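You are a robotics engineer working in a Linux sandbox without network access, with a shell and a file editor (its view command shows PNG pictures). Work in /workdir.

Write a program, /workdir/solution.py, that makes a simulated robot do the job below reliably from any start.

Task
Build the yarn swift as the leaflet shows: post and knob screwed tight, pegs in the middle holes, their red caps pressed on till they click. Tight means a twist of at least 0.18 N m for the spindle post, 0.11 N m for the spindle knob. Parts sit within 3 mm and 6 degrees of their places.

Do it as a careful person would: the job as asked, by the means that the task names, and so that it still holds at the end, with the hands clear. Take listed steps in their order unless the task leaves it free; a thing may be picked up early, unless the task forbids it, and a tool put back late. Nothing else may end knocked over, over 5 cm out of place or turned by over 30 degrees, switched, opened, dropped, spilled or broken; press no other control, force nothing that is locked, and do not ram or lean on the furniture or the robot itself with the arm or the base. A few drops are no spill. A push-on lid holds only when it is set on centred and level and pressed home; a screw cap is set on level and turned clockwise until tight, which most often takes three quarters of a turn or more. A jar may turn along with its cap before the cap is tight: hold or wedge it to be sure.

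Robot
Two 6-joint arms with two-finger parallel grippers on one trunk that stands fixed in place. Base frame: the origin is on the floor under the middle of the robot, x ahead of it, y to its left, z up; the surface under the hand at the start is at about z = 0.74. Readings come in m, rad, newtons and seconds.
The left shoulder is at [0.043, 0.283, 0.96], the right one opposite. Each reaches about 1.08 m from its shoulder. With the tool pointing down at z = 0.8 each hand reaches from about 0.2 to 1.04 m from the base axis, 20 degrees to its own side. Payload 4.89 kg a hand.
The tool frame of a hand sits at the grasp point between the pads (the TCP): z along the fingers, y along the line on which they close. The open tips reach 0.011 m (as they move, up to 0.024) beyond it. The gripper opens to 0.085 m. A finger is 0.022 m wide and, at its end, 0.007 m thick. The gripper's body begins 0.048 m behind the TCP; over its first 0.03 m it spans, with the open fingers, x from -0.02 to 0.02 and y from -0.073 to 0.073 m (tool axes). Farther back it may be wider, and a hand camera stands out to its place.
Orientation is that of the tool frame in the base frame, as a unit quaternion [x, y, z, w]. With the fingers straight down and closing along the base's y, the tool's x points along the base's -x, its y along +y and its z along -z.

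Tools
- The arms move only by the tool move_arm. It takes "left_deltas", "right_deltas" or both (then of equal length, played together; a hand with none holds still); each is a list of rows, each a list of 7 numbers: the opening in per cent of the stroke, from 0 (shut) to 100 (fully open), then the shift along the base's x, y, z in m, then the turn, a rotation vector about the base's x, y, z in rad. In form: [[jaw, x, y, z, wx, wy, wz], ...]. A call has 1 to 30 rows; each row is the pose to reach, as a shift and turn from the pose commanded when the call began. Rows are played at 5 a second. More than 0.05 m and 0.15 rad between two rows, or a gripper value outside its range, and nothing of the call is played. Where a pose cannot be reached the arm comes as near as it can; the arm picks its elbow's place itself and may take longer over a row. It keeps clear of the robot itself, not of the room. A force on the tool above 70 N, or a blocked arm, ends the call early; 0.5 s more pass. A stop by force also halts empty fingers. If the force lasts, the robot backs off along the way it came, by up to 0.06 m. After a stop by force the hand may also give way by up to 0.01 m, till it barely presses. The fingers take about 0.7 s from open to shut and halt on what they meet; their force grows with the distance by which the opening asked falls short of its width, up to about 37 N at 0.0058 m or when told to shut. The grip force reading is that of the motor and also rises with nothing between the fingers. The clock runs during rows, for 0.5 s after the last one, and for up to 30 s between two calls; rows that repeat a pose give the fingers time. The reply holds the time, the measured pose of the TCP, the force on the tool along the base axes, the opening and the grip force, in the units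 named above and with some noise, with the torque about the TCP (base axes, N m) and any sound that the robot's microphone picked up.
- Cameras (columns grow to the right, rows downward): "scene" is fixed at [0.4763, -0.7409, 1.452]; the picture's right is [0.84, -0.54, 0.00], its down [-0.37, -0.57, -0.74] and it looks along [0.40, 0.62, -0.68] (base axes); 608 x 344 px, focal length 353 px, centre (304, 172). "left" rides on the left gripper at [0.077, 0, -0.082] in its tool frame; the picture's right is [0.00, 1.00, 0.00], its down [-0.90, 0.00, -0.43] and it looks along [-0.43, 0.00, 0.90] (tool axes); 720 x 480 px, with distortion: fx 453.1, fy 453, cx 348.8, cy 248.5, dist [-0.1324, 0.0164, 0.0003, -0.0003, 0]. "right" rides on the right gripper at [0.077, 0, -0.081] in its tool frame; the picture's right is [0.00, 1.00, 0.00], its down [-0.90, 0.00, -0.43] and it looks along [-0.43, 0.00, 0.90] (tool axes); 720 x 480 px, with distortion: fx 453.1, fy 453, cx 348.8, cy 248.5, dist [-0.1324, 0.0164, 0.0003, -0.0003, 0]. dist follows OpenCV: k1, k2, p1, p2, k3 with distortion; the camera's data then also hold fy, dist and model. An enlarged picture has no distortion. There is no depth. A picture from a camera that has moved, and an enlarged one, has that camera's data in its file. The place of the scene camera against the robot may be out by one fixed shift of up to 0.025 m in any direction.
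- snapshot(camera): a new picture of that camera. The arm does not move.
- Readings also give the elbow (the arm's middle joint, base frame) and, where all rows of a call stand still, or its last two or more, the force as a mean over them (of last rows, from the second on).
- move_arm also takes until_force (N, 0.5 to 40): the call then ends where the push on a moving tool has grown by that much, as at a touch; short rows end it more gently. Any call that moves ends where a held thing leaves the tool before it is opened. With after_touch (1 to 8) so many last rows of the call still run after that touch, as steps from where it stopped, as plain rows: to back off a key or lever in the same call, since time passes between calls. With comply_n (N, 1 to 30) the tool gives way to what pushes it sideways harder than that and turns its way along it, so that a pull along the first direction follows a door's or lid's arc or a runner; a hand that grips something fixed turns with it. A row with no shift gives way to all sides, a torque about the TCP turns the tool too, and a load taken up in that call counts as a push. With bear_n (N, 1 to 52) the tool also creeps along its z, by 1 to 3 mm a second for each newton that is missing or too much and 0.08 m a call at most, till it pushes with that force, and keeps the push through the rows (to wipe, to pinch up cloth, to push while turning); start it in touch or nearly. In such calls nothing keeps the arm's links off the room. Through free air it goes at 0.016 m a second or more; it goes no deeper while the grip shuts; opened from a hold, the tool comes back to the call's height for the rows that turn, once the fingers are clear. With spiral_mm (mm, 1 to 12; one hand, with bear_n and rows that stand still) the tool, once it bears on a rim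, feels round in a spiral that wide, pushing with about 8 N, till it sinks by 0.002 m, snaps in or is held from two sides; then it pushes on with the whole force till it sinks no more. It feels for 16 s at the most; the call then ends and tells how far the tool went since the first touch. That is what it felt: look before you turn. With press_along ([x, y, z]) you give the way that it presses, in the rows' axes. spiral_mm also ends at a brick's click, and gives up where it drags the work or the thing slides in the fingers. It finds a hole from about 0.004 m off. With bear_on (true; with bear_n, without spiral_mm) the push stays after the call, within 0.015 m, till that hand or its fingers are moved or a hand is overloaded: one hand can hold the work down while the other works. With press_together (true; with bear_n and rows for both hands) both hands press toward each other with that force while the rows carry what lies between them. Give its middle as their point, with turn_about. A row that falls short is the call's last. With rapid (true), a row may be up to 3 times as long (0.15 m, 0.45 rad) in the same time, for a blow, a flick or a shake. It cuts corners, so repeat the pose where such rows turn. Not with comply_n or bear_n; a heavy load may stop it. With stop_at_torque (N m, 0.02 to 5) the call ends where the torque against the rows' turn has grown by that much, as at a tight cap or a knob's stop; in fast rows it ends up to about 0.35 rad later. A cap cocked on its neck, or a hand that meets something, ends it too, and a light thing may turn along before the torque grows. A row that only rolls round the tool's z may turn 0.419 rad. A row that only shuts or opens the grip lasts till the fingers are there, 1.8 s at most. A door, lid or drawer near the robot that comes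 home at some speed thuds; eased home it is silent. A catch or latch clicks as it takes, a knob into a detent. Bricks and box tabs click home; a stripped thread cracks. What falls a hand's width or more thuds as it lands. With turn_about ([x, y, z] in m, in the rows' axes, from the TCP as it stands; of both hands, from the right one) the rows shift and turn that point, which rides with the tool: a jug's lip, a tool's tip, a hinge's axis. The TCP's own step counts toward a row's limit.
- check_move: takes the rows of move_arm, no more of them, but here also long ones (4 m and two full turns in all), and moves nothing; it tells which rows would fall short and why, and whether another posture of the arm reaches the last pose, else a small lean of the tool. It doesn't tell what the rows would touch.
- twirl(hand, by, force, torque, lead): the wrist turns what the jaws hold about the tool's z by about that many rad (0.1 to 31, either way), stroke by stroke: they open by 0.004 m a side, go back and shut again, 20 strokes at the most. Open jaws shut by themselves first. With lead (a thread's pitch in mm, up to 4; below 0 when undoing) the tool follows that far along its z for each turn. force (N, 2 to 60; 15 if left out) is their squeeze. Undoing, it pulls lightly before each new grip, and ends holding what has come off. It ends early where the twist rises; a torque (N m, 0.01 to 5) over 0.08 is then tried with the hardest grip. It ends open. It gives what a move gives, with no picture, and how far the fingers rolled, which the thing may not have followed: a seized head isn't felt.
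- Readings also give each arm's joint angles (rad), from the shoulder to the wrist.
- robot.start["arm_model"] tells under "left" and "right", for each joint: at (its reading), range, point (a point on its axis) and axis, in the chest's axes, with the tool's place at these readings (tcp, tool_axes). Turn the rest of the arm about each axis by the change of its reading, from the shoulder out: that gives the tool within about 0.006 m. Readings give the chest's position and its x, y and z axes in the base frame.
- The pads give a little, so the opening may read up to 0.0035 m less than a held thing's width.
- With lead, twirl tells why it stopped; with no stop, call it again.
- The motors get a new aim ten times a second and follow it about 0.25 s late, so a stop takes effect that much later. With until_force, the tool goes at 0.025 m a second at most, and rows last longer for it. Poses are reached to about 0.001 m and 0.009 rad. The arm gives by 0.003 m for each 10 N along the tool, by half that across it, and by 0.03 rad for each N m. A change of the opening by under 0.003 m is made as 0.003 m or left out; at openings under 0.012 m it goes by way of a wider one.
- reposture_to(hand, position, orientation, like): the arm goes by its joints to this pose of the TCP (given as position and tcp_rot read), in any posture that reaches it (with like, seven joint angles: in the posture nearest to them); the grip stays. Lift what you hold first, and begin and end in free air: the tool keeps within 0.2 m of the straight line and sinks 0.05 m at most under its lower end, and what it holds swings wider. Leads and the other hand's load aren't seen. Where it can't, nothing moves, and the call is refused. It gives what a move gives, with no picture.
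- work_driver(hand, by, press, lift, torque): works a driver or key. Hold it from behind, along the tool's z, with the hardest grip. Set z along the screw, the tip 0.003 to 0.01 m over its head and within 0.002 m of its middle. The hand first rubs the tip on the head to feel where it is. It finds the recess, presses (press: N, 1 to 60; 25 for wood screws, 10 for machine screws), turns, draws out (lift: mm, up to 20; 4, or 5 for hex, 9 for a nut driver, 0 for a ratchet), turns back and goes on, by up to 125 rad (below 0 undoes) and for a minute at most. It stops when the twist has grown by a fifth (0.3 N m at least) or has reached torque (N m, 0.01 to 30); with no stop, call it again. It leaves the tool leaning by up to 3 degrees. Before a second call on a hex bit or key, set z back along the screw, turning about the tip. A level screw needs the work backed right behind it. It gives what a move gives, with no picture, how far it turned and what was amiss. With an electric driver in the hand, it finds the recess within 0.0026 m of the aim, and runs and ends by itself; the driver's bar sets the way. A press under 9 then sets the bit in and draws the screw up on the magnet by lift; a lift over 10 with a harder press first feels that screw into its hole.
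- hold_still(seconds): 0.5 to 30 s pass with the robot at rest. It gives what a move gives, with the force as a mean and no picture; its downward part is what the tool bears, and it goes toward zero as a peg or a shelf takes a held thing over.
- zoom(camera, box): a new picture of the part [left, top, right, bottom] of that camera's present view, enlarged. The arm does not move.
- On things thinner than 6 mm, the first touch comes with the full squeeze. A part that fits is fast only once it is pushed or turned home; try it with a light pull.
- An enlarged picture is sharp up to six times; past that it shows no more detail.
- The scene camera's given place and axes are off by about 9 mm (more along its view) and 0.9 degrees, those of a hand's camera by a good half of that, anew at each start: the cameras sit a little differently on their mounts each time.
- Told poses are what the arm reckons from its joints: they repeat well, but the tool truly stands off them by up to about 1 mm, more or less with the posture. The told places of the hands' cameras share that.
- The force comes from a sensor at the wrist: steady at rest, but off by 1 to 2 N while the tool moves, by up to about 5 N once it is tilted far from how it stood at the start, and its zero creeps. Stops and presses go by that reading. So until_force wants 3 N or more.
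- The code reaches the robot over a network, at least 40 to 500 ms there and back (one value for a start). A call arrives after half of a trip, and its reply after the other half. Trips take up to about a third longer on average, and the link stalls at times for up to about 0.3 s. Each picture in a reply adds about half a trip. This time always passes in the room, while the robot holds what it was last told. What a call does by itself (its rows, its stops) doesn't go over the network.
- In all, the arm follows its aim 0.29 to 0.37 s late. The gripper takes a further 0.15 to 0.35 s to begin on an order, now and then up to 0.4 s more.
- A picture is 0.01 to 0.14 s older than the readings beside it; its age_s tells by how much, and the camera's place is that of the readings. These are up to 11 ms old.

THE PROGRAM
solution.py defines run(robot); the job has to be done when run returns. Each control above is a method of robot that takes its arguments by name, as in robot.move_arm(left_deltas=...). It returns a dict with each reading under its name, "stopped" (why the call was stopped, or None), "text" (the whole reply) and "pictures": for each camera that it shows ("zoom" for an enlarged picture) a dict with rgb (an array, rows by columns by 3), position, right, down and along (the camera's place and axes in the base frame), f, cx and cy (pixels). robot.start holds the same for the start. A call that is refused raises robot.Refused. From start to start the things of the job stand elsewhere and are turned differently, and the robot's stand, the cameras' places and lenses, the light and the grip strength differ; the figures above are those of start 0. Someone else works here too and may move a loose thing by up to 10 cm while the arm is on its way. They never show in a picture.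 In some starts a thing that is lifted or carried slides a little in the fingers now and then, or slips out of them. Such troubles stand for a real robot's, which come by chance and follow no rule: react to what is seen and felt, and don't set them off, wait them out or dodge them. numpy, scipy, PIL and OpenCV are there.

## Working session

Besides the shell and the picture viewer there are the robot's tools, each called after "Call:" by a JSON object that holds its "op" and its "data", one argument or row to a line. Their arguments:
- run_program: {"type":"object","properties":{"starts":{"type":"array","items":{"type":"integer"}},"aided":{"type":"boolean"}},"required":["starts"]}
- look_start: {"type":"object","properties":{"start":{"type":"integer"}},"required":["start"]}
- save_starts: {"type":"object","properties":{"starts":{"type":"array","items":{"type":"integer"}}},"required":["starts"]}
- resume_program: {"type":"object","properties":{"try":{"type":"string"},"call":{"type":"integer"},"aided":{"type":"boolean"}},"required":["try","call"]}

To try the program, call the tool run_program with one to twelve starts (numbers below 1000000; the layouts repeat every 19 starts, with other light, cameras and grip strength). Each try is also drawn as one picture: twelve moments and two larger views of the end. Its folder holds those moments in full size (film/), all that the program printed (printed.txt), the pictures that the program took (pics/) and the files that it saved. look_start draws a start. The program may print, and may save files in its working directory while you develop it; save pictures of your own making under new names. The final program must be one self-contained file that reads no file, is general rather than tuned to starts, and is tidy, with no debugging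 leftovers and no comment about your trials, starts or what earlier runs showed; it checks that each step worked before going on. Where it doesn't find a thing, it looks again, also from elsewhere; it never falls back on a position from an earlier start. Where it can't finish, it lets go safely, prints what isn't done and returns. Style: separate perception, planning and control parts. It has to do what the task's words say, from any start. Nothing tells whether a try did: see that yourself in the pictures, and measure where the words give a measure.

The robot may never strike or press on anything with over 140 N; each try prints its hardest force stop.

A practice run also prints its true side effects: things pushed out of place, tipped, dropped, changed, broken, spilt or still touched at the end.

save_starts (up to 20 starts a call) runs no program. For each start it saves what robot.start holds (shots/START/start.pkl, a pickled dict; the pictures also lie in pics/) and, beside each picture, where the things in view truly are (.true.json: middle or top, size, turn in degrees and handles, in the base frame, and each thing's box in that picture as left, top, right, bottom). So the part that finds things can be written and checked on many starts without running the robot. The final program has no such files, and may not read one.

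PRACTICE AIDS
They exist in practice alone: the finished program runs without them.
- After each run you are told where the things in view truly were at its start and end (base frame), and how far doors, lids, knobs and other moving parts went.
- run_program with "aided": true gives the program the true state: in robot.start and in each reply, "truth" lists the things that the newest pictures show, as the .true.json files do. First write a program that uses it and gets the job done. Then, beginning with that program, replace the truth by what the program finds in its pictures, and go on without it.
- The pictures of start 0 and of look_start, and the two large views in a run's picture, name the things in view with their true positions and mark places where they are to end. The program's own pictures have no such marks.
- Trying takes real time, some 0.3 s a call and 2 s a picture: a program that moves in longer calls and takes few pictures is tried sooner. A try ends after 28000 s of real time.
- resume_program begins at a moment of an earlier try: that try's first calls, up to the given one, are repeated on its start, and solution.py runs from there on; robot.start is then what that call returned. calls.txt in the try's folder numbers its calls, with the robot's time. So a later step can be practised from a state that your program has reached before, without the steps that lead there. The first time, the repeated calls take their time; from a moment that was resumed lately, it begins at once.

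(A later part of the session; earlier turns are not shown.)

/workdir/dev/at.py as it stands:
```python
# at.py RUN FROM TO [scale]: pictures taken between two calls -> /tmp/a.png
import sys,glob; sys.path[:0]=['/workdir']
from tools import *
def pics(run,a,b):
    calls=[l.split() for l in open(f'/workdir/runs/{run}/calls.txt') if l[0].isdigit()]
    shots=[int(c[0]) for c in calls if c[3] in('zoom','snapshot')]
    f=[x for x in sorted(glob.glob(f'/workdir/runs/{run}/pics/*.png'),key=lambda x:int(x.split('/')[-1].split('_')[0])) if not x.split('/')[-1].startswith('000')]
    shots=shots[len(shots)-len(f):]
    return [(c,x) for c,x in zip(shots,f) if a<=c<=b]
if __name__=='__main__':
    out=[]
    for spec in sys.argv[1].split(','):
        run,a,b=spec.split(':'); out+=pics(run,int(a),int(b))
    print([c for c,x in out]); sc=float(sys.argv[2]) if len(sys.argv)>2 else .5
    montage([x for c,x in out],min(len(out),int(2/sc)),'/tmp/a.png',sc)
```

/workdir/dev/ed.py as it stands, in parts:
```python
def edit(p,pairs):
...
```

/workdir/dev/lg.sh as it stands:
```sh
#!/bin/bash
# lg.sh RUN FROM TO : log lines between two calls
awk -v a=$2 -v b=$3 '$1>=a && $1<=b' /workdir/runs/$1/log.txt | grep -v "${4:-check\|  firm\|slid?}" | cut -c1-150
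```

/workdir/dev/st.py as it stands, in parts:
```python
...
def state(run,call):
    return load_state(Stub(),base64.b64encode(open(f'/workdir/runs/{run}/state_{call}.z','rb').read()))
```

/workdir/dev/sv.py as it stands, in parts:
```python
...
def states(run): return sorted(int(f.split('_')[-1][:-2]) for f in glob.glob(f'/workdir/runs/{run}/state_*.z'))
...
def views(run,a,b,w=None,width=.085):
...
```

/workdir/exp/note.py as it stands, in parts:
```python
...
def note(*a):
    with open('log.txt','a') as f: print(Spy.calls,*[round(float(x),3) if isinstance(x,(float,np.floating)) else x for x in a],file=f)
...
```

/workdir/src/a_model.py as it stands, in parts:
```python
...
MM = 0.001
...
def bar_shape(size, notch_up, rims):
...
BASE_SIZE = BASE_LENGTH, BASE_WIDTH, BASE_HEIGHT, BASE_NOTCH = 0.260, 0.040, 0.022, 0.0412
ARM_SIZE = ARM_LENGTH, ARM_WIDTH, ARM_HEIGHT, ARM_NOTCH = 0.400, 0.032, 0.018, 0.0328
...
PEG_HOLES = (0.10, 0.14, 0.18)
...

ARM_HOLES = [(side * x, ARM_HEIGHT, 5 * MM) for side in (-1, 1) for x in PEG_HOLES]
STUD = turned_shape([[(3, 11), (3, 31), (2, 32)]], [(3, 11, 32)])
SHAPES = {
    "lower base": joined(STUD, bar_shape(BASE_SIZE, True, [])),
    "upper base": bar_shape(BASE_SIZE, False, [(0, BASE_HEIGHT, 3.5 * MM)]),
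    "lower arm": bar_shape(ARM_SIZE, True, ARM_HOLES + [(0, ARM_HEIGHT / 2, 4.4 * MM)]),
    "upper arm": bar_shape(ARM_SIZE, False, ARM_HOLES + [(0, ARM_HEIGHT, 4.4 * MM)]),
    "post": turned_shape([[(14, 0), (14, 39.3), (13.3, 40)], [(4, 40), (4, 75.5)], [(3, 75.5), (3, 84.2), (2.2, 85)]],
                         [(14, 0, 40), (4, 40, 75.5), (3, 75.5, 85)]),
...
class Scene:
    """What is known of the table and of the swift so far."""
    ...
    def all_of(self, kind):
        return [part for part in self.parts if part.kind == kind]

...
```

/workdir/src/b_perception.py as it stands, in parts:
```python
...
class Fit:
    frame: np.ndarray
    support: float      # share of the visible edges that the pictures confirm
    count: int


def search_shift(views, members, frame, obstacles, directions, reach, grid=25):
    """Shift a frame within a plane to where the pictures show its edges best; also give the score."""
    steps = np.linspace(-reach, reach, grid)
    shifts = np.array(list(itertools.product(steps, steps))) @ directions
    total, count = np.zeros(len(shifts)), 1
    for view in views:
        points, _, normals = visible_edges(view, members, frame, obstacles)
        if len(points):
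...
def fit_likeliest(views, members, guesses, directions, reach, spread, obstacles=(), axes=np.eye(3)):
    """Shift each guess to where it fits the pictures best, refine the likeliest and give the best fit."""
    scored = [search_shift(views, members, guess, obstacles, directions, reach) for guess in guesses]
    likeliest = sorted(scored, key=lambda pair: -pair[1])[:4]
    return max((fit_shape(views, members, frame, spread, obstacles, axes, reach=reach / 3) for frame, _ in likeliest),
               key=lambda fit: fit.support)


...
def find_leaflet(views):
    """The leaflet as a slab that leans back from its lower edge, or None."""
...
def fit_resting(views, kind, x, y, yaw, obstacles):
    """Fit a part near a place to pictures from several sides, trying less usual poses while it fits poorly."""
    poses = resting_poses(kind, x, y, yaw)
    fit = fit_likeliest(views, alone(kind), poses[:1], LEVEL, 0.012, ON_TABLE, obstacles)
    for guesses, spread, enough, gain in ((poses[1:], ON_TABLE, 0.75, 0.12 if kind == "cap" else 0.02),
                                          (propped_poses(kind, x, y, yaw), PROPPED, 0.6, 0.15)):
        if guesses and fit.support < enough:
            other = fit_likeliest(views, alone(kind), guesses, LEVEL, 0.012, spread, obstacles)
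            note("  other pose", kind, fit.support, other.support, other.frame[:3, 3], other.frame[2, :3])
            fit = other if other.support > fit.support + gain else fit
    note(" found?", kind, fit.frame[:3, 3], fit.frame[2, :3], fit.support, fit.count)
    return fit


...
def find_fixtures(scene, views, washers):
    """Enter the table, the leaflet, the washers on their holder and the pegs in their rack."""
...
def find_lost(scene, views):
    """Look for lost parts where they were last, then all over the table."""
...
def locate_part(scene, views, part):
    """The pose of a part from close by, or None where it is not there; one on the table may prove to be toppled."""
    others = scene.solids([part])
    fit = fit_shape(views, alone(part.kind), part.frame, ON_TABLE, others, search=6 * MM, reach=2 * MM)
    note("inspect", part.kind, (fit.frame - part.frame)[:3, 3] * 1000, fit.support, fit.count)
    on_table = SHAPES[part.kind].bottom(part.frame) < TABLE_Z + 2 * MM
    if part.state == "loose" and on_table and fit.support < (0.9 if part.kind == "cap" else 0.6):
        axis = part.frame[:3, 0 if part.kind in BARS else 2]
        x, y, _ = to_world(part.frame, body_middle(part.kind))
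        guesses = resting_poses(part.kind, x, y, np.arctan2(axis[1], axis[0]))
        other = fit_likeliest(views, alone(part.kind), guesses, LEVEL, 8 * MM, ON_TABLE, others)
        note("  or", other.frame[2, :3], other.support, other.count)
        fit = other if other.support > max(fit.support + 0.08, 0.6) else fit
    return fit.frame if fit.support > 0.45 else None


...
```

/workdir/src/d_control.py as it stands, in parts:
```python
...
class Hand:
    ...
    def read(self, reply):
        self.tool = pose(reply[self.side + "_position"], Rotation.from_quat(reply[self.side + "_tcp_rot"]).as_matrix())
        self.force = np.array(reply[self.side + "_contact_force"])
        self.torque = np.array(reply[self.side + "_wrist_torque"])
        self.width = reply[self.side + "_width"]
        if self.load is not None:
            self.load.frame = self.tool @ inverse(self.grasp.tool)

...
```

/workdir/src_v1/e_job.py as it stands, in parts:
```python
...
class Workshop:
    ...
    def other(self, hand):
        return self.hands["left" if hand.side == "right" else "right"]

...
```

```bash
cd /workdir && cp -r src src_v6
python3 - <<'E'
exec(open('dev/ed.py').read())
edit('src/a_model.py',[
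("""ARM_HOLES = [(side * x, ARM_HEIGHT, 5 * MM) for side in (-1, 1) for x in PEG_HOLES]
""","""ARM_HOLES = [(side * x, z, 5 * MM) for side in (-1, 1) for x in PEG_HOLES for z in (0, ARM_HEIGHT)]
"""),
("""    "upper base": bar_shape(BASE_SIZE, False, [(0, BASE_HEIGHT, 3.5 * MM)]),
    "lower arm": bar_shape(ARM_SIZE, True, ARM_HOLES + [(0, ARM_HEIGHT / 2, 4.4 * MM)]),
    "upper arm": bar_shape(ARM_SIZE, False, ARM_HOLES + [(0, ARM_HEIGHT, 4.4 * MM)]),
""","""    "upper base": bar_shape(BASE_SIZE, False, [(0, z, 3.5 * MM) for z in (BASE_HEIGHT / 2, BASE_HEIGHT)]),
    "lower arm": bar_shape(ARM_SIZE, True, ARM_HOLES + [(0, z, 4.4 * MM) for z in (0, ARM_HEIGHT / 2)]),
    "upper arm": bar_shape(ARM_SIZE, False, ARM_HOLES + [(0, z, 4.4 * MM) for z in (ARM_HEIGHT / 2, ARM_HEIGHT)]),
""")])
edit('src/b_perception.py',[
("""    support: float      # share of the visible edges that the pictures confirm
    count: int
""","""    support: float      # share of the visible edges that the pictures confirm
    count: int

    @property
    def merit(self):
        \"\"\"What speaks for the fit, less what speaks against it.\"\"\"
        return self.count * (self.support - 0.35)

    def beats(self, other, margin):
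        return self.merit > other.merit + margin * other.count
"""),
("               key=lambda fit: fit.support)\n","               key=lambda fit: fit.merit)\n"),
("""            note("  other pose", kind, fit.support, other.support, other.frame[:3, 3], other.frame[2, :3])
            fit = other if other.support > fit.support + gain else fit""",
"""            note("  other pose", kind, fit.support, fit.count, other.support, other.count, other.frame[:3, 3], other.frame[2, :3])
            fit = other if other.beats(fit, gain) else fit"""),
("fit = other if other.support > max(fit.support + 0.08, 0.6) else fit","fit = other if other.support > 0.6 and other.beats(fit, 0.08) else fit"),
])
E
cat > dev/first.py <<'E'
# offline first look: first.py RUN...
exec(open('/workdir/dev/sv.py').read())
def job(run):
    global note
    w=state(run,states(run)[0]); n=[]; note=lambda *a:n.append(' '.join(str(round(x,2)) if isinstance(x,float) else str(x) for x in a))
    vs=[v for v in views(run,0,states(run)[0],w) if v.lens.any()]
    s=Scene(); t=time.time(); s.leaflet=find_leaflet(vs); find_fixtures(s,vs,[p.frame for p in w.scene.all_of('washer')]); find_lost(s,vs)
    odd=[(p.kind,None if p.frame is None else p.frame[2,:3].round(1)) for p in s.parts if p.frame is None or (p.frame[2,2]<.99 and p.kind!='post')]
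    return f'== {run} {len(vs)} views {time.time()-t:.0f}s ODD {odd}\n'+'\n'.join(x for x in n if 'other' in x and 'post' not in x)
if __name__=='__main__':
    from multiprocessing import Pool
    with Pool(2) as P: print('\n'.join(P.map(job,sys.argv[1:],1)))
E
time python3 dev/first.py $(cd runs; ls -d 048_* 047_start{5,6,9,10,12,17,18})
```

```text
multiprocessing.pool.RemoteTraceback: 
"""
Traceback (most recent call last):
  File "/workdir/dev/first.py", line 6, in job
    vs=[v for v in views(run,0,states(run)[0],w) if v.lens.any()]
                   ~~~~~^^^^^^^^^^^^^^^^^^^^^^^^
  File "<string>", line 13, in views
FileNotFoundError: [Errno 2] No such file or directory: '/workdir/runs/048_start13/calls.txt'
"""

The above exception was the direct cause of the following exception:

Traceback (most recent call last):
  File "/workdir/dev/first.py", line 12, in <module>
    with Pool(2) as P: print('\n'.join(P.map(job,sys.argv[1:],1)))
                                       ~~~~~^^^^^^^^^^^^^^^^^^^^
FileNotFoundError: [Errno 2] No such file or directory: '/workdir/runs/048_start13/calls.txt'

real	2m30.578s
user	4m42.327s
sys	0m2.984s
```

```bash
cd /workdir && time python3 dev/first.py $(cd runs; ls -d 048_start{0,1,2,3,4,7,8,11,14,15,16} 047_start{5,6,9,10,12,13,17,18})
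```

```text
== 047_start10 8 views 16s ODD []
  other pose lower base 0.75 799 0.45 602 [ 0.9  -0.    0.76] [0. 1. 0.]
  other pose upper base 0.69 670 0.53 752 [ 0.79 -0.02  0.76] [-0.  0. -1.]
  other pose lower arm 0.68 980 0.62 950 [0.88 0.49 0.76] [ 0.  0. -1.]
== 047_start12 8 views 14s ODD []
  other pose upper base 0.7 517 0.56 600 [0.73 0.01 0.76] [ 0.  0. -1.]
  other pose lower arm 0.74 930 0.71 900 [0.92 0.58 0.76] [ 0.  0. -1.]
== 047_start13 8 views 18s ODD [('cap', array([-0.7, -0. ,  0.7]))]
  other pose lower base 0.7 799 0.54 549 [ 0.91 -0.01  0.77] [-0.  0. -1.]
  other pose upper base 0.74 679 0.55 797 [ 0.78 -0.07  0.76] [-0.  0. -1.]
  other pose cap 0.69 210 0.91 257 [ 1.01 -0.06  0.75] [-0.71 -0.    0.71]
== 047_start17 8 views 16s ODD []
  other pose lower base 0.63 815 0.37 651 [0.84 0.05 0.77] [ 0.   -0.5  -0.87]
  other pose upper base 0.66 647 0.5 747 [ 0.75 -0.02  0.76] [ 0.  0. -1.]
  other pose lower arm 0.72 988 0.66 967 [0.95 0.53 0.76] [ 0.  0. -1.]
  other pose knob 0.74 134 0.55 176 [0.7  0.33 0.76] [-1.  0.  0.]
== 047_start18 8 views 14s ODD []
  other pose upper base 0.74 454 0.61 515 [0.69 0.03 0.76] [ 0.  0. -1.]
== 047_start5 8 views 16s ODD []
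  other pose lower arm 0.69 996 0.63 957 [0.87 0.47 0.76] [-0.  0. -1.]
== 047_start6 8 views 16s ODD []
  other pose lower base 0.69 839 0.37 661 [ 0.91 -0.1   0.77] [ 0.   -0.5  -0.87]
  other pose upper base 0.7 512 0.55 597 [0.72 0.03 0.76] [ 0.  0. -1.]
== 047_start9 8 views 16s ODD []
  other pose upper base 0.72 511 0.54 620 [0.72 0.07 0.76] [ 0.  0. -1.]
  other pose upper arm 0.73 1178 0.65 1258 [ 0.91 -0.34  0.76] [ 0.  0. -1.]
== 048_start0 8 views 15s ODD []
  other pose knob 0.73 279 0.69 300 [1.   0.03 0.76] [-1. -0.  0.]
== 048_start1 8 views 27s ODD [('cap', array([-1.,  0.,  0.])), ('cap', array([-0.7,  0. ,  0.7]))]
  other pose lower base 0.61 446 0.42 312 [0.65 0.16 0.77] [ 0.  0. -1.]
  other pose upper base 0.57 670 0.43 762 [ 0.78 -0.05  0.76] [-0.  0. -1.]
  other pose upper base 0.57 670 0.6 670 [ 0.78 -0.05  0.74] [-0.   -0.03  1.  ]
  other pose lower arm 0.68 1000 0.64 971 [0.93 0.45 0.76] [ 0.  0. -1.]
  other pose cap 0.73 128 0.86 173 [ 0.94 -0.17  0.75] [-1.  0.  0.]
  other pose cap 0.64 163 0.71 195 [ 0.85 -0.24  0.75] [-0.71  0.    0.71]
  other pose knob 0.68 231 0.48 309 [0.73 0.27 0.76] [-1.  0.  0.]
  other pose spacer 0.67 336 0.36 222 [0.91 0.02 0.76] [-1. -0.  0.]
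== 048_start11 8 views 14s ODD []
  other pose lower base 0.7 822 0.38 584 [0.9  0.01 0.77] [ 0.    0.5  -0.87]
  other pose upper base 0.71 432 0.55 503 [ 0.69 -0.08  0.76] [ 0.  0. -1.]
== 048_start14 8 views 14s ODD []

== 048_start15 8 views 17s ODD []
  other pose lower base 0.6 668 0.41 537 [ 0.92 -0.13  0.77] [-0.   -0.5  -0.87]
  other pose upper base 0.64 579 0.51 678 [ 0.73 -0.03  0.76] [ 0.  0. -1.]
  other pose lower arm 0.73 1309 0.66 1252 [0.87 0.31 0.76] [ 0.  0. -1.]
== 048_start16 8 views 18s ODD []
  other pose lower base 0.64 854 0.32 638 [0.88 0.29 0.77] [-0.    0.5  -0.87]
  other pose upper base 0.64 680 0.48 815 [ 0.78 -0.13  0.76] [ 0.  0. -1.]
  other pose lower arm 0.71 1027 0.64 987 [0.81 0.46 0.76] [ 0.  0. -1.]
  other pose spacer 0.75 347 0.29 222 [0.83 0.11 0.76] [-1. -0.  0.]
== 048_start2 8 views 17s ODD []
  other pose lower base 0.74 846 0.44 675 [ 0.85 -0.03  0.77] [ 0.   -0.5  -0.87]
  other pose upper base 0.72 675 0.55 779 [ 0.75 -0.08  0.76] [ 0.  0. -1.]
  other pose lower arm 0.71 1209 0.69 1183 [0.94 0.43 0.76] [ 0.  0. -1.]
== 048_start3 8 views 17s ODD []
  other pose lower base 0.74 851 0.43 687 [ 0.87 -0.04  0.76] [-0.  1.  0.]
  other pose upper base 0.73 626 0.58 730 [ 0.74 -0.02  0.76] [ 0.  0. -1.]
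  other pose lower arm 0.63 1072 0.55 1037 [0.9  0.53 0.76] [ 0.  0. -1.]
  other pose upper arm 0.73 977 0.65 1039 [ 0.83 -0.37  0.76] [ 0.  0. -1.]
== 048_start4 8 views 28s ODD [('cap', array([-0.9,  0. , -0.4]))]
  other pose lower base 0.61 822 0.4 650 [ 0.9  -0.02  0.76] [0. 1. 0.]
  other pose upper base 0.56 710 0.43 820 [ 0.82 -0.12  0.76] [ 0.  0. -1.]
  other pose upper base 0.56 710 0.57 708 [ 0.82 -0.12  0.74] [ 0.   -0.02  1.  ]
  other pose lower arm 0.74 1053 0.67 1014 [0.72 0.45 0.76] [ 0.  0. -1.]
  other pose upper arm 0.68 939 0.63 996 [ 0.91 -0.48  0.76] [-0.  0. -1.]
  other pose cap 0.72 163 0.76 213 [ 0.99 -0.27  0.76] [-0.93  0.   -0.36]
  other pose cap 0.75 163 0.73 189 [ 0.71 -0.22  0.75] [-0.71  0.    0.71]
  other pose knob 0.72 78 0.44 121 [ 0.66 -0.02  0.76] [-1.  0.  0.]
== 048_start7 8 views 14s ODD []
  other pose lower base 0.73 816 0.46 652 [0.85 0.04 0.77] [ 0.   -0.5  -0.87]
== 048_start8 8 views 19s ODD []
  other pose lower base 0.68 856 0.44 617 [ 0.85 -0.09  0.77] [-0.    0.5  -0.87]
  other pose upper base 0.66 497 0.48 588 [ 0.71 -0.04  0.76] [ 0.  0. -1.]
  other pose lower arm 0.59 995 0.55 965 [0.93 0.43 0.76] [ 0.  0. -1.]
  other pose lower arm 0.59 995 0.6 989 [0.93 0.43 0.75] [-0.01 -0.29  0.96]
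  other pose upper arm 0.55 947 0.5 1010 [ 0.87 -0.43  0.76] [ 0.  0. -1.]
  other pose upper arm 0.55 947 0.64 947 [ 0.87 -0.43  0.74] [-0.01  0.04  1.  ]
real	2m54.950s
user	5m26.931s
sys	0m2.987s
```

```bash
cd /workdir && dev/lg.sh 048_start1 52 200 | tail -50; python3 dev/at.py 048_start1:173:189 0.5
```

```text
105  small knob 0.858
105   other pose knob 0.547 0.625 [0.79 0.19 0.76] [-1.  0.  0.]
105  found? knob [0.79 0.19 0.76] [-1.  0.  0.] 0.625 355
105  small post 0.878
105   other pose post 0.12 0.148 [ 0.93 -0.    0.75] [-1.  0.  0.]
105   other pose post 0.148 0.108 [0.91 0.01 0.76] [ 0.09 -0.02  1.  ]
105  found? post [ 0.93 -0.    0.75] [-1.  0.  0.] 0.148 542
105  small post 0.722
105   other pose post 0.175 0.595 [0.83 0.16 0.75] [-1. -0.  0.]
105   other pose post 0.595 0.205 [0.81 0.16 0.74] [-0.01 -0.01  1.  ]
105  found? post [0.83 0.16 0.75] [-1. -0.  0.] 0.595 677
105 survey lost []
105 STATE 245
105 PICK lower base seat right 0.247 0.786 [0.69 0.16 0.74] [ 0.61  1.17  0.71  0.    0.   -0.68]
108 inspect lower base [-4.43 -1.51  0.  ] 0.137 358
108   or [ 0.  0. -1.] 0.417 156
108 TROUBLE the lower base is not where it was
108 STATE 266
128   other pose lower base 0.637 0.343 [0.65 0.21 0.77] [ 0.  0. -1.]
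128  found? lower base [0.65 0.2  0.74] [0. 0. 1.] 0.637 433
128 survey lost []
128 STATE 306
128 PICK lower base seat right 0.247 0.869 [0.65 0.2  0.74] [ 0.67  1.18  0.68  0.    0.   -0.62]
131 inspect lower base [0.71 1.33 0.  ] 0.933 360
133  down None [-0.12 -0.36 -0.36]
134  closed 40.0 [ 0.  -0.7 -0.3]
137 in hand lower base [ 0.1  -0.49 -0.    0.   -1.87 -2.77] 0.852 257
140 in hand lower base [-0.56 -0.2   0.   -0.   -0.93  1.62] 0.809 257
140    SLID
142  lowered [-0.27  0.19 -0.68] [ 0.8 -0.7 -0.6] [ 0.13  0.   -0.03]
146 inspect lower base [-0.1 -0.1  0. ] 0.939 360
146 STATE 347
146 PICK upper base seat right 0.66 1.304 [ 0.84 -0.57  0.74] [-0.33  1.09  0.88  0.    0.   -0.33]
150 inspect upper base [-0.49 -0.02  0.  ] 0.876 178
152  down None [ 0.25 -0.34 -0.06]
153  closed 40.0 [-1.2 -0.6  3.2]
156 in hand upper base [ 0.18 -0.69  0.   -0.   -0.23  6.2 ] 1.0 132
160 in hand upper base [-0.63  0.09  0.   -0.   -1.98  0.2 ] 0.902 132
161 swift False [-0.77  0.1   0.  ] 0.003 0.858 233
162 seat upper base [ 0.1  -0.04  0.  ] 0.946 184
165  lowered [-0.08  0.33 -0.18] [-0.3 -0.7  0. ] [0.2  0.13 0.04]
169 inspect upper base [ 0.55 -0.09  0.  ] 0.959 172
169 STATE 389
169 TROUBLE there is no way to take the post
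169 STATE 389
189 swift False [ 1.29 -0.48  0.  ] 0.005 0.556 1061
189 survey lost []
189 STATE 429
189 TROUBLE there is no way to take the post
189 STATE 429
[173, 175, 177, 179, 183, 185, 187, 189]
```

View /tmp/a.png

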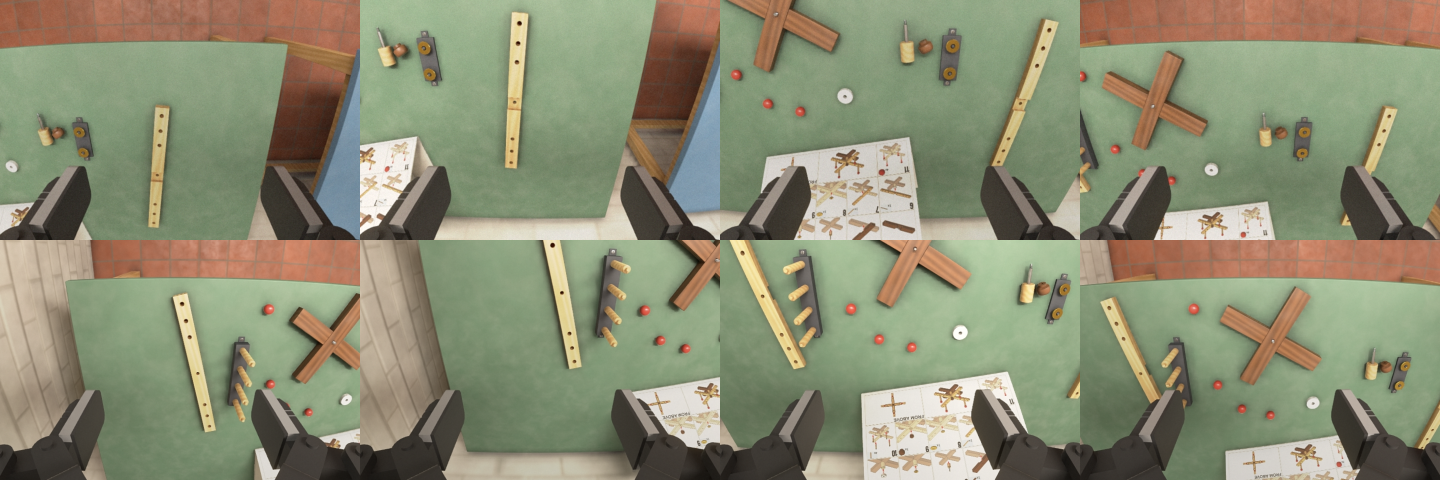

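```bash
cd /workdir && dev/lg.sh 048_start2 470 530 | tail -40; python3 dev/at.py 048_start2:484:500 0.5
```

```text
471 inspect peg [-1.    0.06  0.  ] 0.986 291
473  down None [ 0.32 -0.07 -0.4 ]
474  closed 14.8 [0.1 0.6 0.2]
477 in hand peg [-0.54  0.    0.   -0.    0.56  0.14] 0.959 146
477 INJECT peg 0.5
478   HEARD move_arm thud 
479 TROUBLE the peg left the right hand
479 STATE 1085
500 swift False [1.07 0.89 0.  ] 0.004 0.624 901
500 swift True [-0.07 -0.75  0.  ] 0.001 0.731 2476
500  small peg 0.544
500   other pose peg 0.432 0.644 [0.82 0.01 0.75] [-1.  0.  0.]
500  found? peg [0.82 0.01 0.75] [-1.  0.  0.] 0.644 45
500 survey lost []
500 STATE 1126
500 PICK peg seat right 0.0 0.447 [ 0.91 -0.34  0.76] [-0.06  1.03  0.83  0.    0.   -0.06]
503 inspect peg [-1.01  0.12  0.  ] 0.99 292
505  down None [ 0.13 -0.04  0.  ]
506  closed 14.8 [-0.1  0.6 -0.2]
509 in hand peg [ 0.32 -0.4   0.    0.   -0.35  0.15] 0.948 154
513 in hand peg [-0.3  -0.07  0.    0.    0.61  0.08] 0.935 153
514 swift False [-1.31 -0.07  0.  ] 0.007 0.593 383
514 swift True [ 0.38 -0.47  0.  ] 0.001 0.945 346
515 seat peg [0.05 0.17 0.38] 1.0 64
518  lowered [0.5  0.12 0.42] [-0.3  0.6  0. ] [-0.12 -0.03  0.01]
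520 in hand peg [ 0.06 -0.03  0.    0.    1.53  0.01] 0.87 115
524 inspect peg [0.83 0.01 0.  ] 0.907 291
524 STATE 1174
524 TROUBLE there is no way to take the peg
524 STATE 1174
[484, 486, 488, 490, 494, 496, 498, 500]
```

View /tmp/a.png

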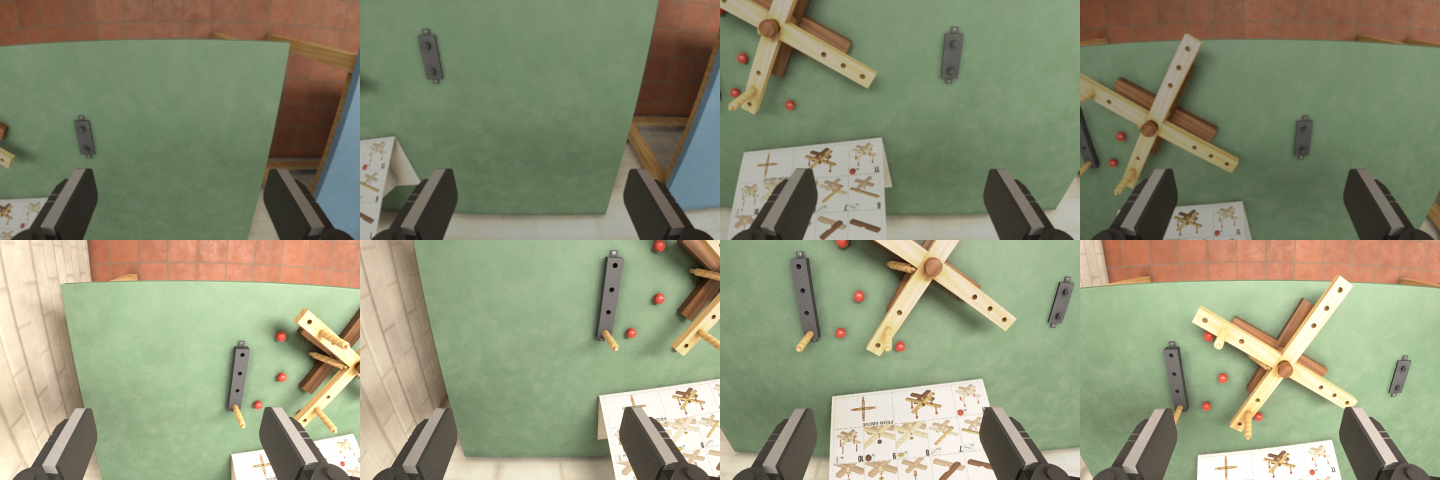

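```bash
cd /workdir && dev/lg.sh 048_start16 95 260 | grep -v "in hand\|down\|closed\|small\|STATE" | head -70; python3 dev/at.py 048_start16:108:127 0.5
```

```text
95 inspect upper base [-0.33 -0.13  0.  ] 0.987 224
101 INJECT upper base 0.4
103 TROUBLE the upper base left the right hand
124 swift False [ 1.56 -2.27  0.  ] 0.002 0.632 761
124   other pose upper base 0.319 0.334 [ 0.77 -0.41  0.76] [0. 1. 0.]
124   other pose upper base 0.319 0.431 [ 0.8  -0.41  0.75] [ 0.02 -0.55  0.84]
124  found? upper base [ 0.79 -0.41  0.74] [0. 0. 1.] 0.319 442
124 survey lost []
124 PICK upper arm by right 0.0 0.275 [ 0.88 -0.51  0.74] [-0.27  1.03  0.99  0.    0.   -0.15]
127 inspect upper arm [-1.35  1.96  0.  ] 0.718 220
138  lowered [-0.24 -0.4  -0.  ] [-0.2 -0.1  0.3] [ 0.17 -0.22  0.06]
140 PICK upper base by right 0.69 1.548 [ 0.79 -0.41  0.74] [-0.25  0.8   1.45  0.    0.    1.46]
144 inspect upper base [-0.36  6.45  0.  ] 0.135 171
144   or [0. 0. 1.] 0.135 171
144 TROUBLE the upper base is not where it was
163 swift False [0.17 0.02 0.  ] -0.001 0.641 767
163   other pose upper base 0.239 0.336 [ 0.77 -0.43  0.76] [0. 1. 0.]
163   other pose upper base 0.336 0.397 [ 0.78 -0.44  0.75] [-0.03 -0.11  0.99]
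163  found? upper base [ 0.77 -0.43  0.76] [0. 1. 0.] 0.336 443
163 survey lost []
163 PICK upper base by right 0.456 0.788 [ 0.77 -0.43  0.76] [-0.45  0.82  1.4  -0.25  0.55  1.11]
166 inspect upper base [-5.31 -3.15  0.  ] 0.2 340
166   or [0. 0. 1.] 0.445 164
166 TROUBLE the upper base is not where it was
185 swift False [0.02 0.07 0.  ] 0.0 0.636 758
185   other pose upper base 0.237 0.36 [ 0.77 -0.43  0.76] [0. 1. 0.]
185   other pose upper base 0.36 0.388 [ 0.78 -0.44  0.75] [-0.05 -0.11  0.99]
185  found? upper base [ 0.77 -0.43  0.76] [0. 1. 0.] 0.36 442
185 survey lost []
185 PICK upper base by right 0.456 0.926 [ 0.77 -0.43  0.76] [-0.45  0.82  1.4  -0.26  0.55 -2.03]
189 inspect upper base [-1.29 -0.5   0.  ] 0.267 247
189   or [0. 0. 1.] 0.28 207
189 TROUBLE the upper base is not where it was
208 swift False [-0.   -0.01  0.  ] 0.0 0.629 769
208   other pose upper base 0.257 0.349 [ 0.77 -0.43  0.76] [-0.  1.  0.]
208   other pose upper base 0.349 0.386 [ 0.78 -0.44  0.75] [-0.04 -0.1   0.99]
208  found? upper base [ 0.77 -0.43  0.76] [-0.  1.  0.] 0.349 441
208 survey lost []
208 PICK upper base by right 0.756 1.032 [ 0.77 -0.43  0.76] [-0.36  0.77  1.45 -0.09  0.29  1.26]
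211 inspect upper base [-4.44 -0.65  0.  ] 0.324 324
211   or [ 0. -1.  0.] 0.557 332
211 TROUBLE the upper base is not where it was
230 swift False [ 0.01 -0.11  0.  ] -0.002 0.64 763
230   other pose upper base 0.236 0.333 [ 0.79 -0.43  0.76] [ 0. -1.  0.]
230   other pose upper base 0.333 0.392 [ 0.78 -0.44  0.75] [-0.04 -0.11  0.99]
230  found? upper base [ 0.79 -0.43  0.76] [ 0. -1.  0.] 0.333 462
230 survey lost []
230 PICK upper base by right 0.756 1.457 [ 0.79 -0.43  0.76] [-0.16  0.78  1.46  0.03 -0.3   1.47]
233 inspect upper base [-4.4  -3.81  0.  ] 0.54 309
233   or [ 0. -1.  0.] 0.54 309
239    SLID
247  TAKEN OVER 40.0 [ 2.5 -3.9  4. ] [-0.1  0.9 -3.4]
257  lowered [ 0.41  0.08 -0.06] [-0.9  1.6 -0.3] [-0.27 -0.08  0.19]
259 PICK upper base seat left 0.96 1.497 [0.78 0.33 0.74] [ 0.07  0.86  1.38  0.14  0.07 -0.45]
[108, 110, 112, 114, 118, 120, 122, 124, 126, 127]
```

View /tmp/a.png

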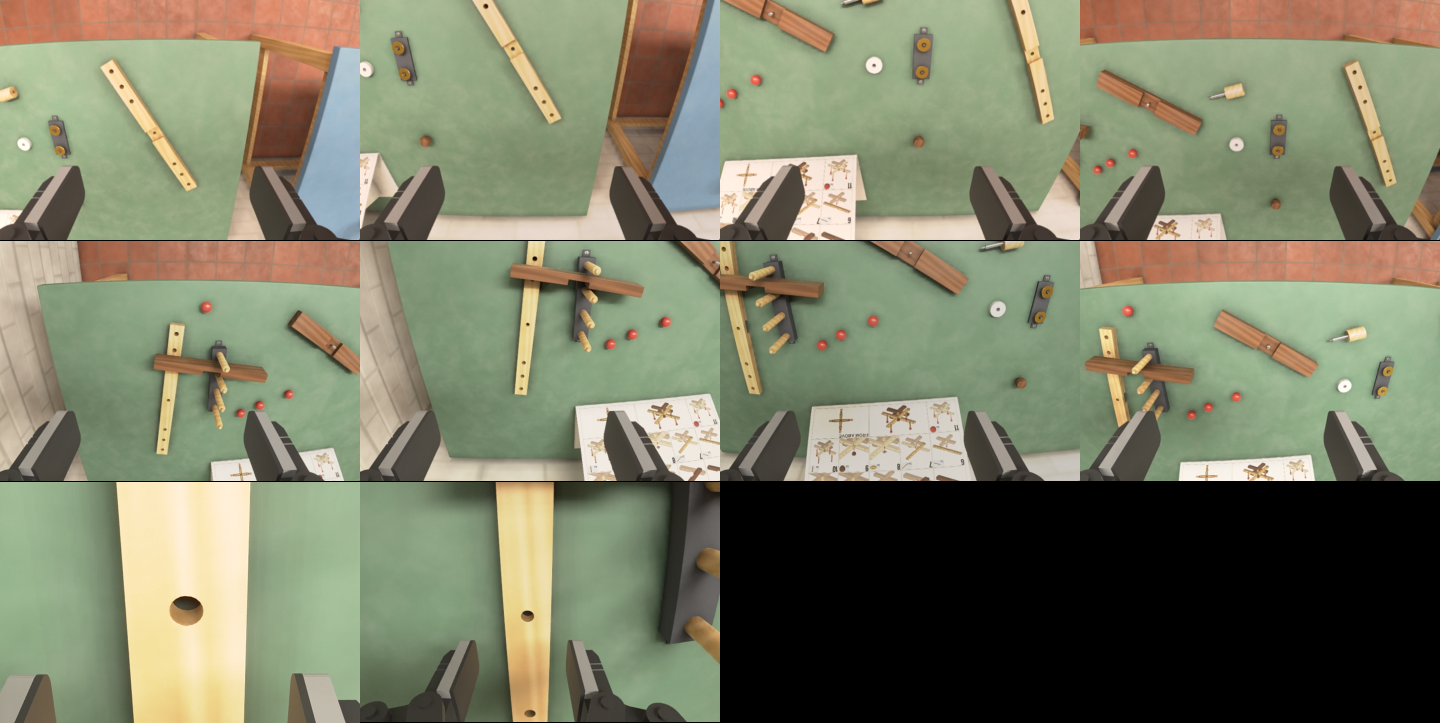

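```bash
cd /workdir && grep -n "PICK peg\|TROUBLE\|HEARD" runs/048_start7/log.txt | head -20; a=$(grep "PICK peg" runs/048_start7/log.txt | sed -n 1p | cut -d' ' -f1); dev/lg.sh 048_start7 $a $((a+125)) | grep -v "STATE\|down\|closed" | head -70
```

```text
61:117   HEARD move_arm thud 
63:117 TROUBLE the upper base left the right hand
110:185 TROUBLE the post left the left hand
276:484 PICK peg seat right 0.0 0.144 [ 0.85 -0.29  0.76] [0.   0.91 1.07 0.   0.   0.  ]
291:509 PICK peg seat right 0.0 0.144 [ 0.75 -0.29  0.76] [0.   0.7  1.48 0.   0.   0.  ]
306:532 PICK peg seat right 0.0 0.347 [ 0.8  -0.29  0.76] [0.   0.8  1.29 0.   0.   0.  ]
319:556 PICK peg seat right 0.3 0.658 [ 0.9  -0.29  0.76] [ 0.    0.97  1.01  0.15 -0.    0.  ]
333:581 TROUBLE the peg is not seen in its seat
356:603 PICK peg by right 0.0 0.284 [0.71 0.16 0.75] [ 0.55  1.02  1.02 -0.   -0.   -0.47]
364:619 PICK peg seat left 0.0 0.709 [0.75 0.21 0.75] [-0.36  0.81  1.69  0.28  0.54  2.07]
377:646 TROUBLE there is no way to take the peg
391:666 TROUBLE there is no way to take the peg
405:684 TROUBLE there is no way to take the peg
419:702 TROUBLE there is no way to take the peg
484 swift False [-0.07 -0.2   0.  ] -0.001 0.611 198
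484 swift True [-0.53  0.14  0.  ] -0.014 0.811 541
484 PICK peg seat right 0.0 0.144 [ 0.85 -0.29  0.76] [0.   0.91 1.07 0.   0.   0.  ]
489 inspect peg [0.64 0.12 0.  ] 0.986 282
495 in hand peg [ 0.5  -0.6   0.    0.    4.45  0.07] 1.0 153
498 in hand peg [-0.53 -0.13  0.    0.    4.93 -0.16] 0.96 151
499 swift False [0.65 1.52 0.  ] 0.003 0.648 88
499 swift True [0.97 0.82 0.  ] -0.005 0.831 266
500 seat peg [0.3  0.01 0.26] 1.0 59
503  lowered [ 0.33 -0.22  0.44] [-0.6  0.1 -0.1] [-0.02 -0.08  0.02]
505 in hand peg [ 0.27  0.26 -0.    0.   -0.79 -0.16] 0.809 115
509 inspect peg [0.22 0.14 0.  ] 0.892 279
509 PICK peg seat right 0.0 0.144 [ 0.75 -0.29  0.76] [0.   0.7  1.48 0.   0.   0.  ]
512 inspect peg [0.58 0.15 0.  ] 0.989 282
518 in hand peg [-0.45 -0.44 -0.   -0.    5.74  0.09] 0.947 151
521 in hand peg [ 0.52 -0.31  0.   -0.    3.6   0.07] 0.929 156
522 swift False [1.08 1.18 0.  ] 0.006 0.797 295
522 swift True [-0.01 -0.02  0.  ] 0.005 0.696 431
523 seat peg [-0.8  -1.2   0.87] 1.0 59
526  lowered [-0.18  0.03  0.23] [-0.3 -0.2  0.3] [ 0.03 -0.03  0.02]
528 in hand peg [ 0.05  0.21 -0.   -0.    5.49  0.13] 0.887 115
532 inspect peg [-0.78 -1.18  0.  ] 0.883 274
532 PICK peg seat right 0.0 0.347 [ 0.8  -0.29  0.76] [0.   0.8  1.29 0.   0.   0.  ]
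535 inspect peg [0.32 0.2  0.  ] 0.96 277
541 in hand peg [-0.27 -0.51  0.   -0.    1.86  0.02] 0.98 153
545 in hand peg [ 0.16 -0.16 -0.   -0.    3.22  0.05] 0.968 155
546 swift False [-0.19 -0.28  0.  ] -0.007 0.683 378
546 swift True [-0.16 -0.97  0.  ] -0.007 0.849 352
547 seat peg [-0.27  0.31  1.11] 1.0 62
550  lowered [-0.24  0.13  0.09] [0.1 0.  0.5] [-0.02  0.02  0.03]
552 in hand peg [ 0.05 -0.24  0.    0.    2.71 -0.31] 0.926 122
556 inspect peg [0.32 0.25 0.  ] 0.856 285
556 PICK peg seat right 0.3 0.658 [ 0.9  -0.29  0.76] [ 0.    0.97  1.01  0.15 -0.    0.  ]
560 inspect peg [0.74 0.32 0.  ] 0.984 245
566 in hand peg [ 0.12 -0.61  0.    0.    2.16 -4.33] 0.908 184
570 in hand peg [ 0.33  0.02 -0.    0.    3.3  -0.09] 0.984 185
571 swift False [0.08 2.04 0.  ] -0.005 0.721 43
571 swift True [-0.46 -0.12  0.  ] 0.01 0.958 190
572 seat peg [-0.19  0.06  0.81] 1.0 67
575  lowered [0.31 0.3  1.02] [-0.5 -0.3  0.4] [ 0.04 -0.04  0.04]
577 in hand peg [-0.9  -0.17  0.    0.   -1.29  3.63] 0.819 144
581 inspect peg [10.93 -3.3   0.  ] 0.88 234
581 TROUBLE the peg is not seen in its seat
603 swift False [-1.4   0.58  0.  ] 0.004 0.251 840
603 swift True [0.49 1.45 0.  ] -0.149 0.233 2907
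603 swift False [0.09 0.26 0.  ] -0.001 0.577 834
603 swift True [-0.12  0.47  0.  ] -0.169 0.528 2916
603  small peg 0.833
603   other pose peg 0.464 0.74 [0.71 0.16 0.75] [-1.  0.  0.]
603  found? peg [0.71 0.16 0.75] [-1.  0.  0.] 0.74 420
603  small peg 0.691
603   other pose peg 0.234 0.536 [1.03 0.04 0.75] [-1.  0.  0.]
603   other pose peg 0.536 0.615 [1.03 0.04 0.75] [-0.99 -0.    0.11]
603  found? peg [1.03 0.04 0.75] [-1.  0.  0.] 0.536 619
603 survey lost []
603 PICK peg by right 0.0 0.284 [0.71 0.16 0.75] [ 0.55  1.02  1.02 -0.   -0.   -0.47]
606 inspect peg [0.54 1.34 0.  ] 0.901 203
```

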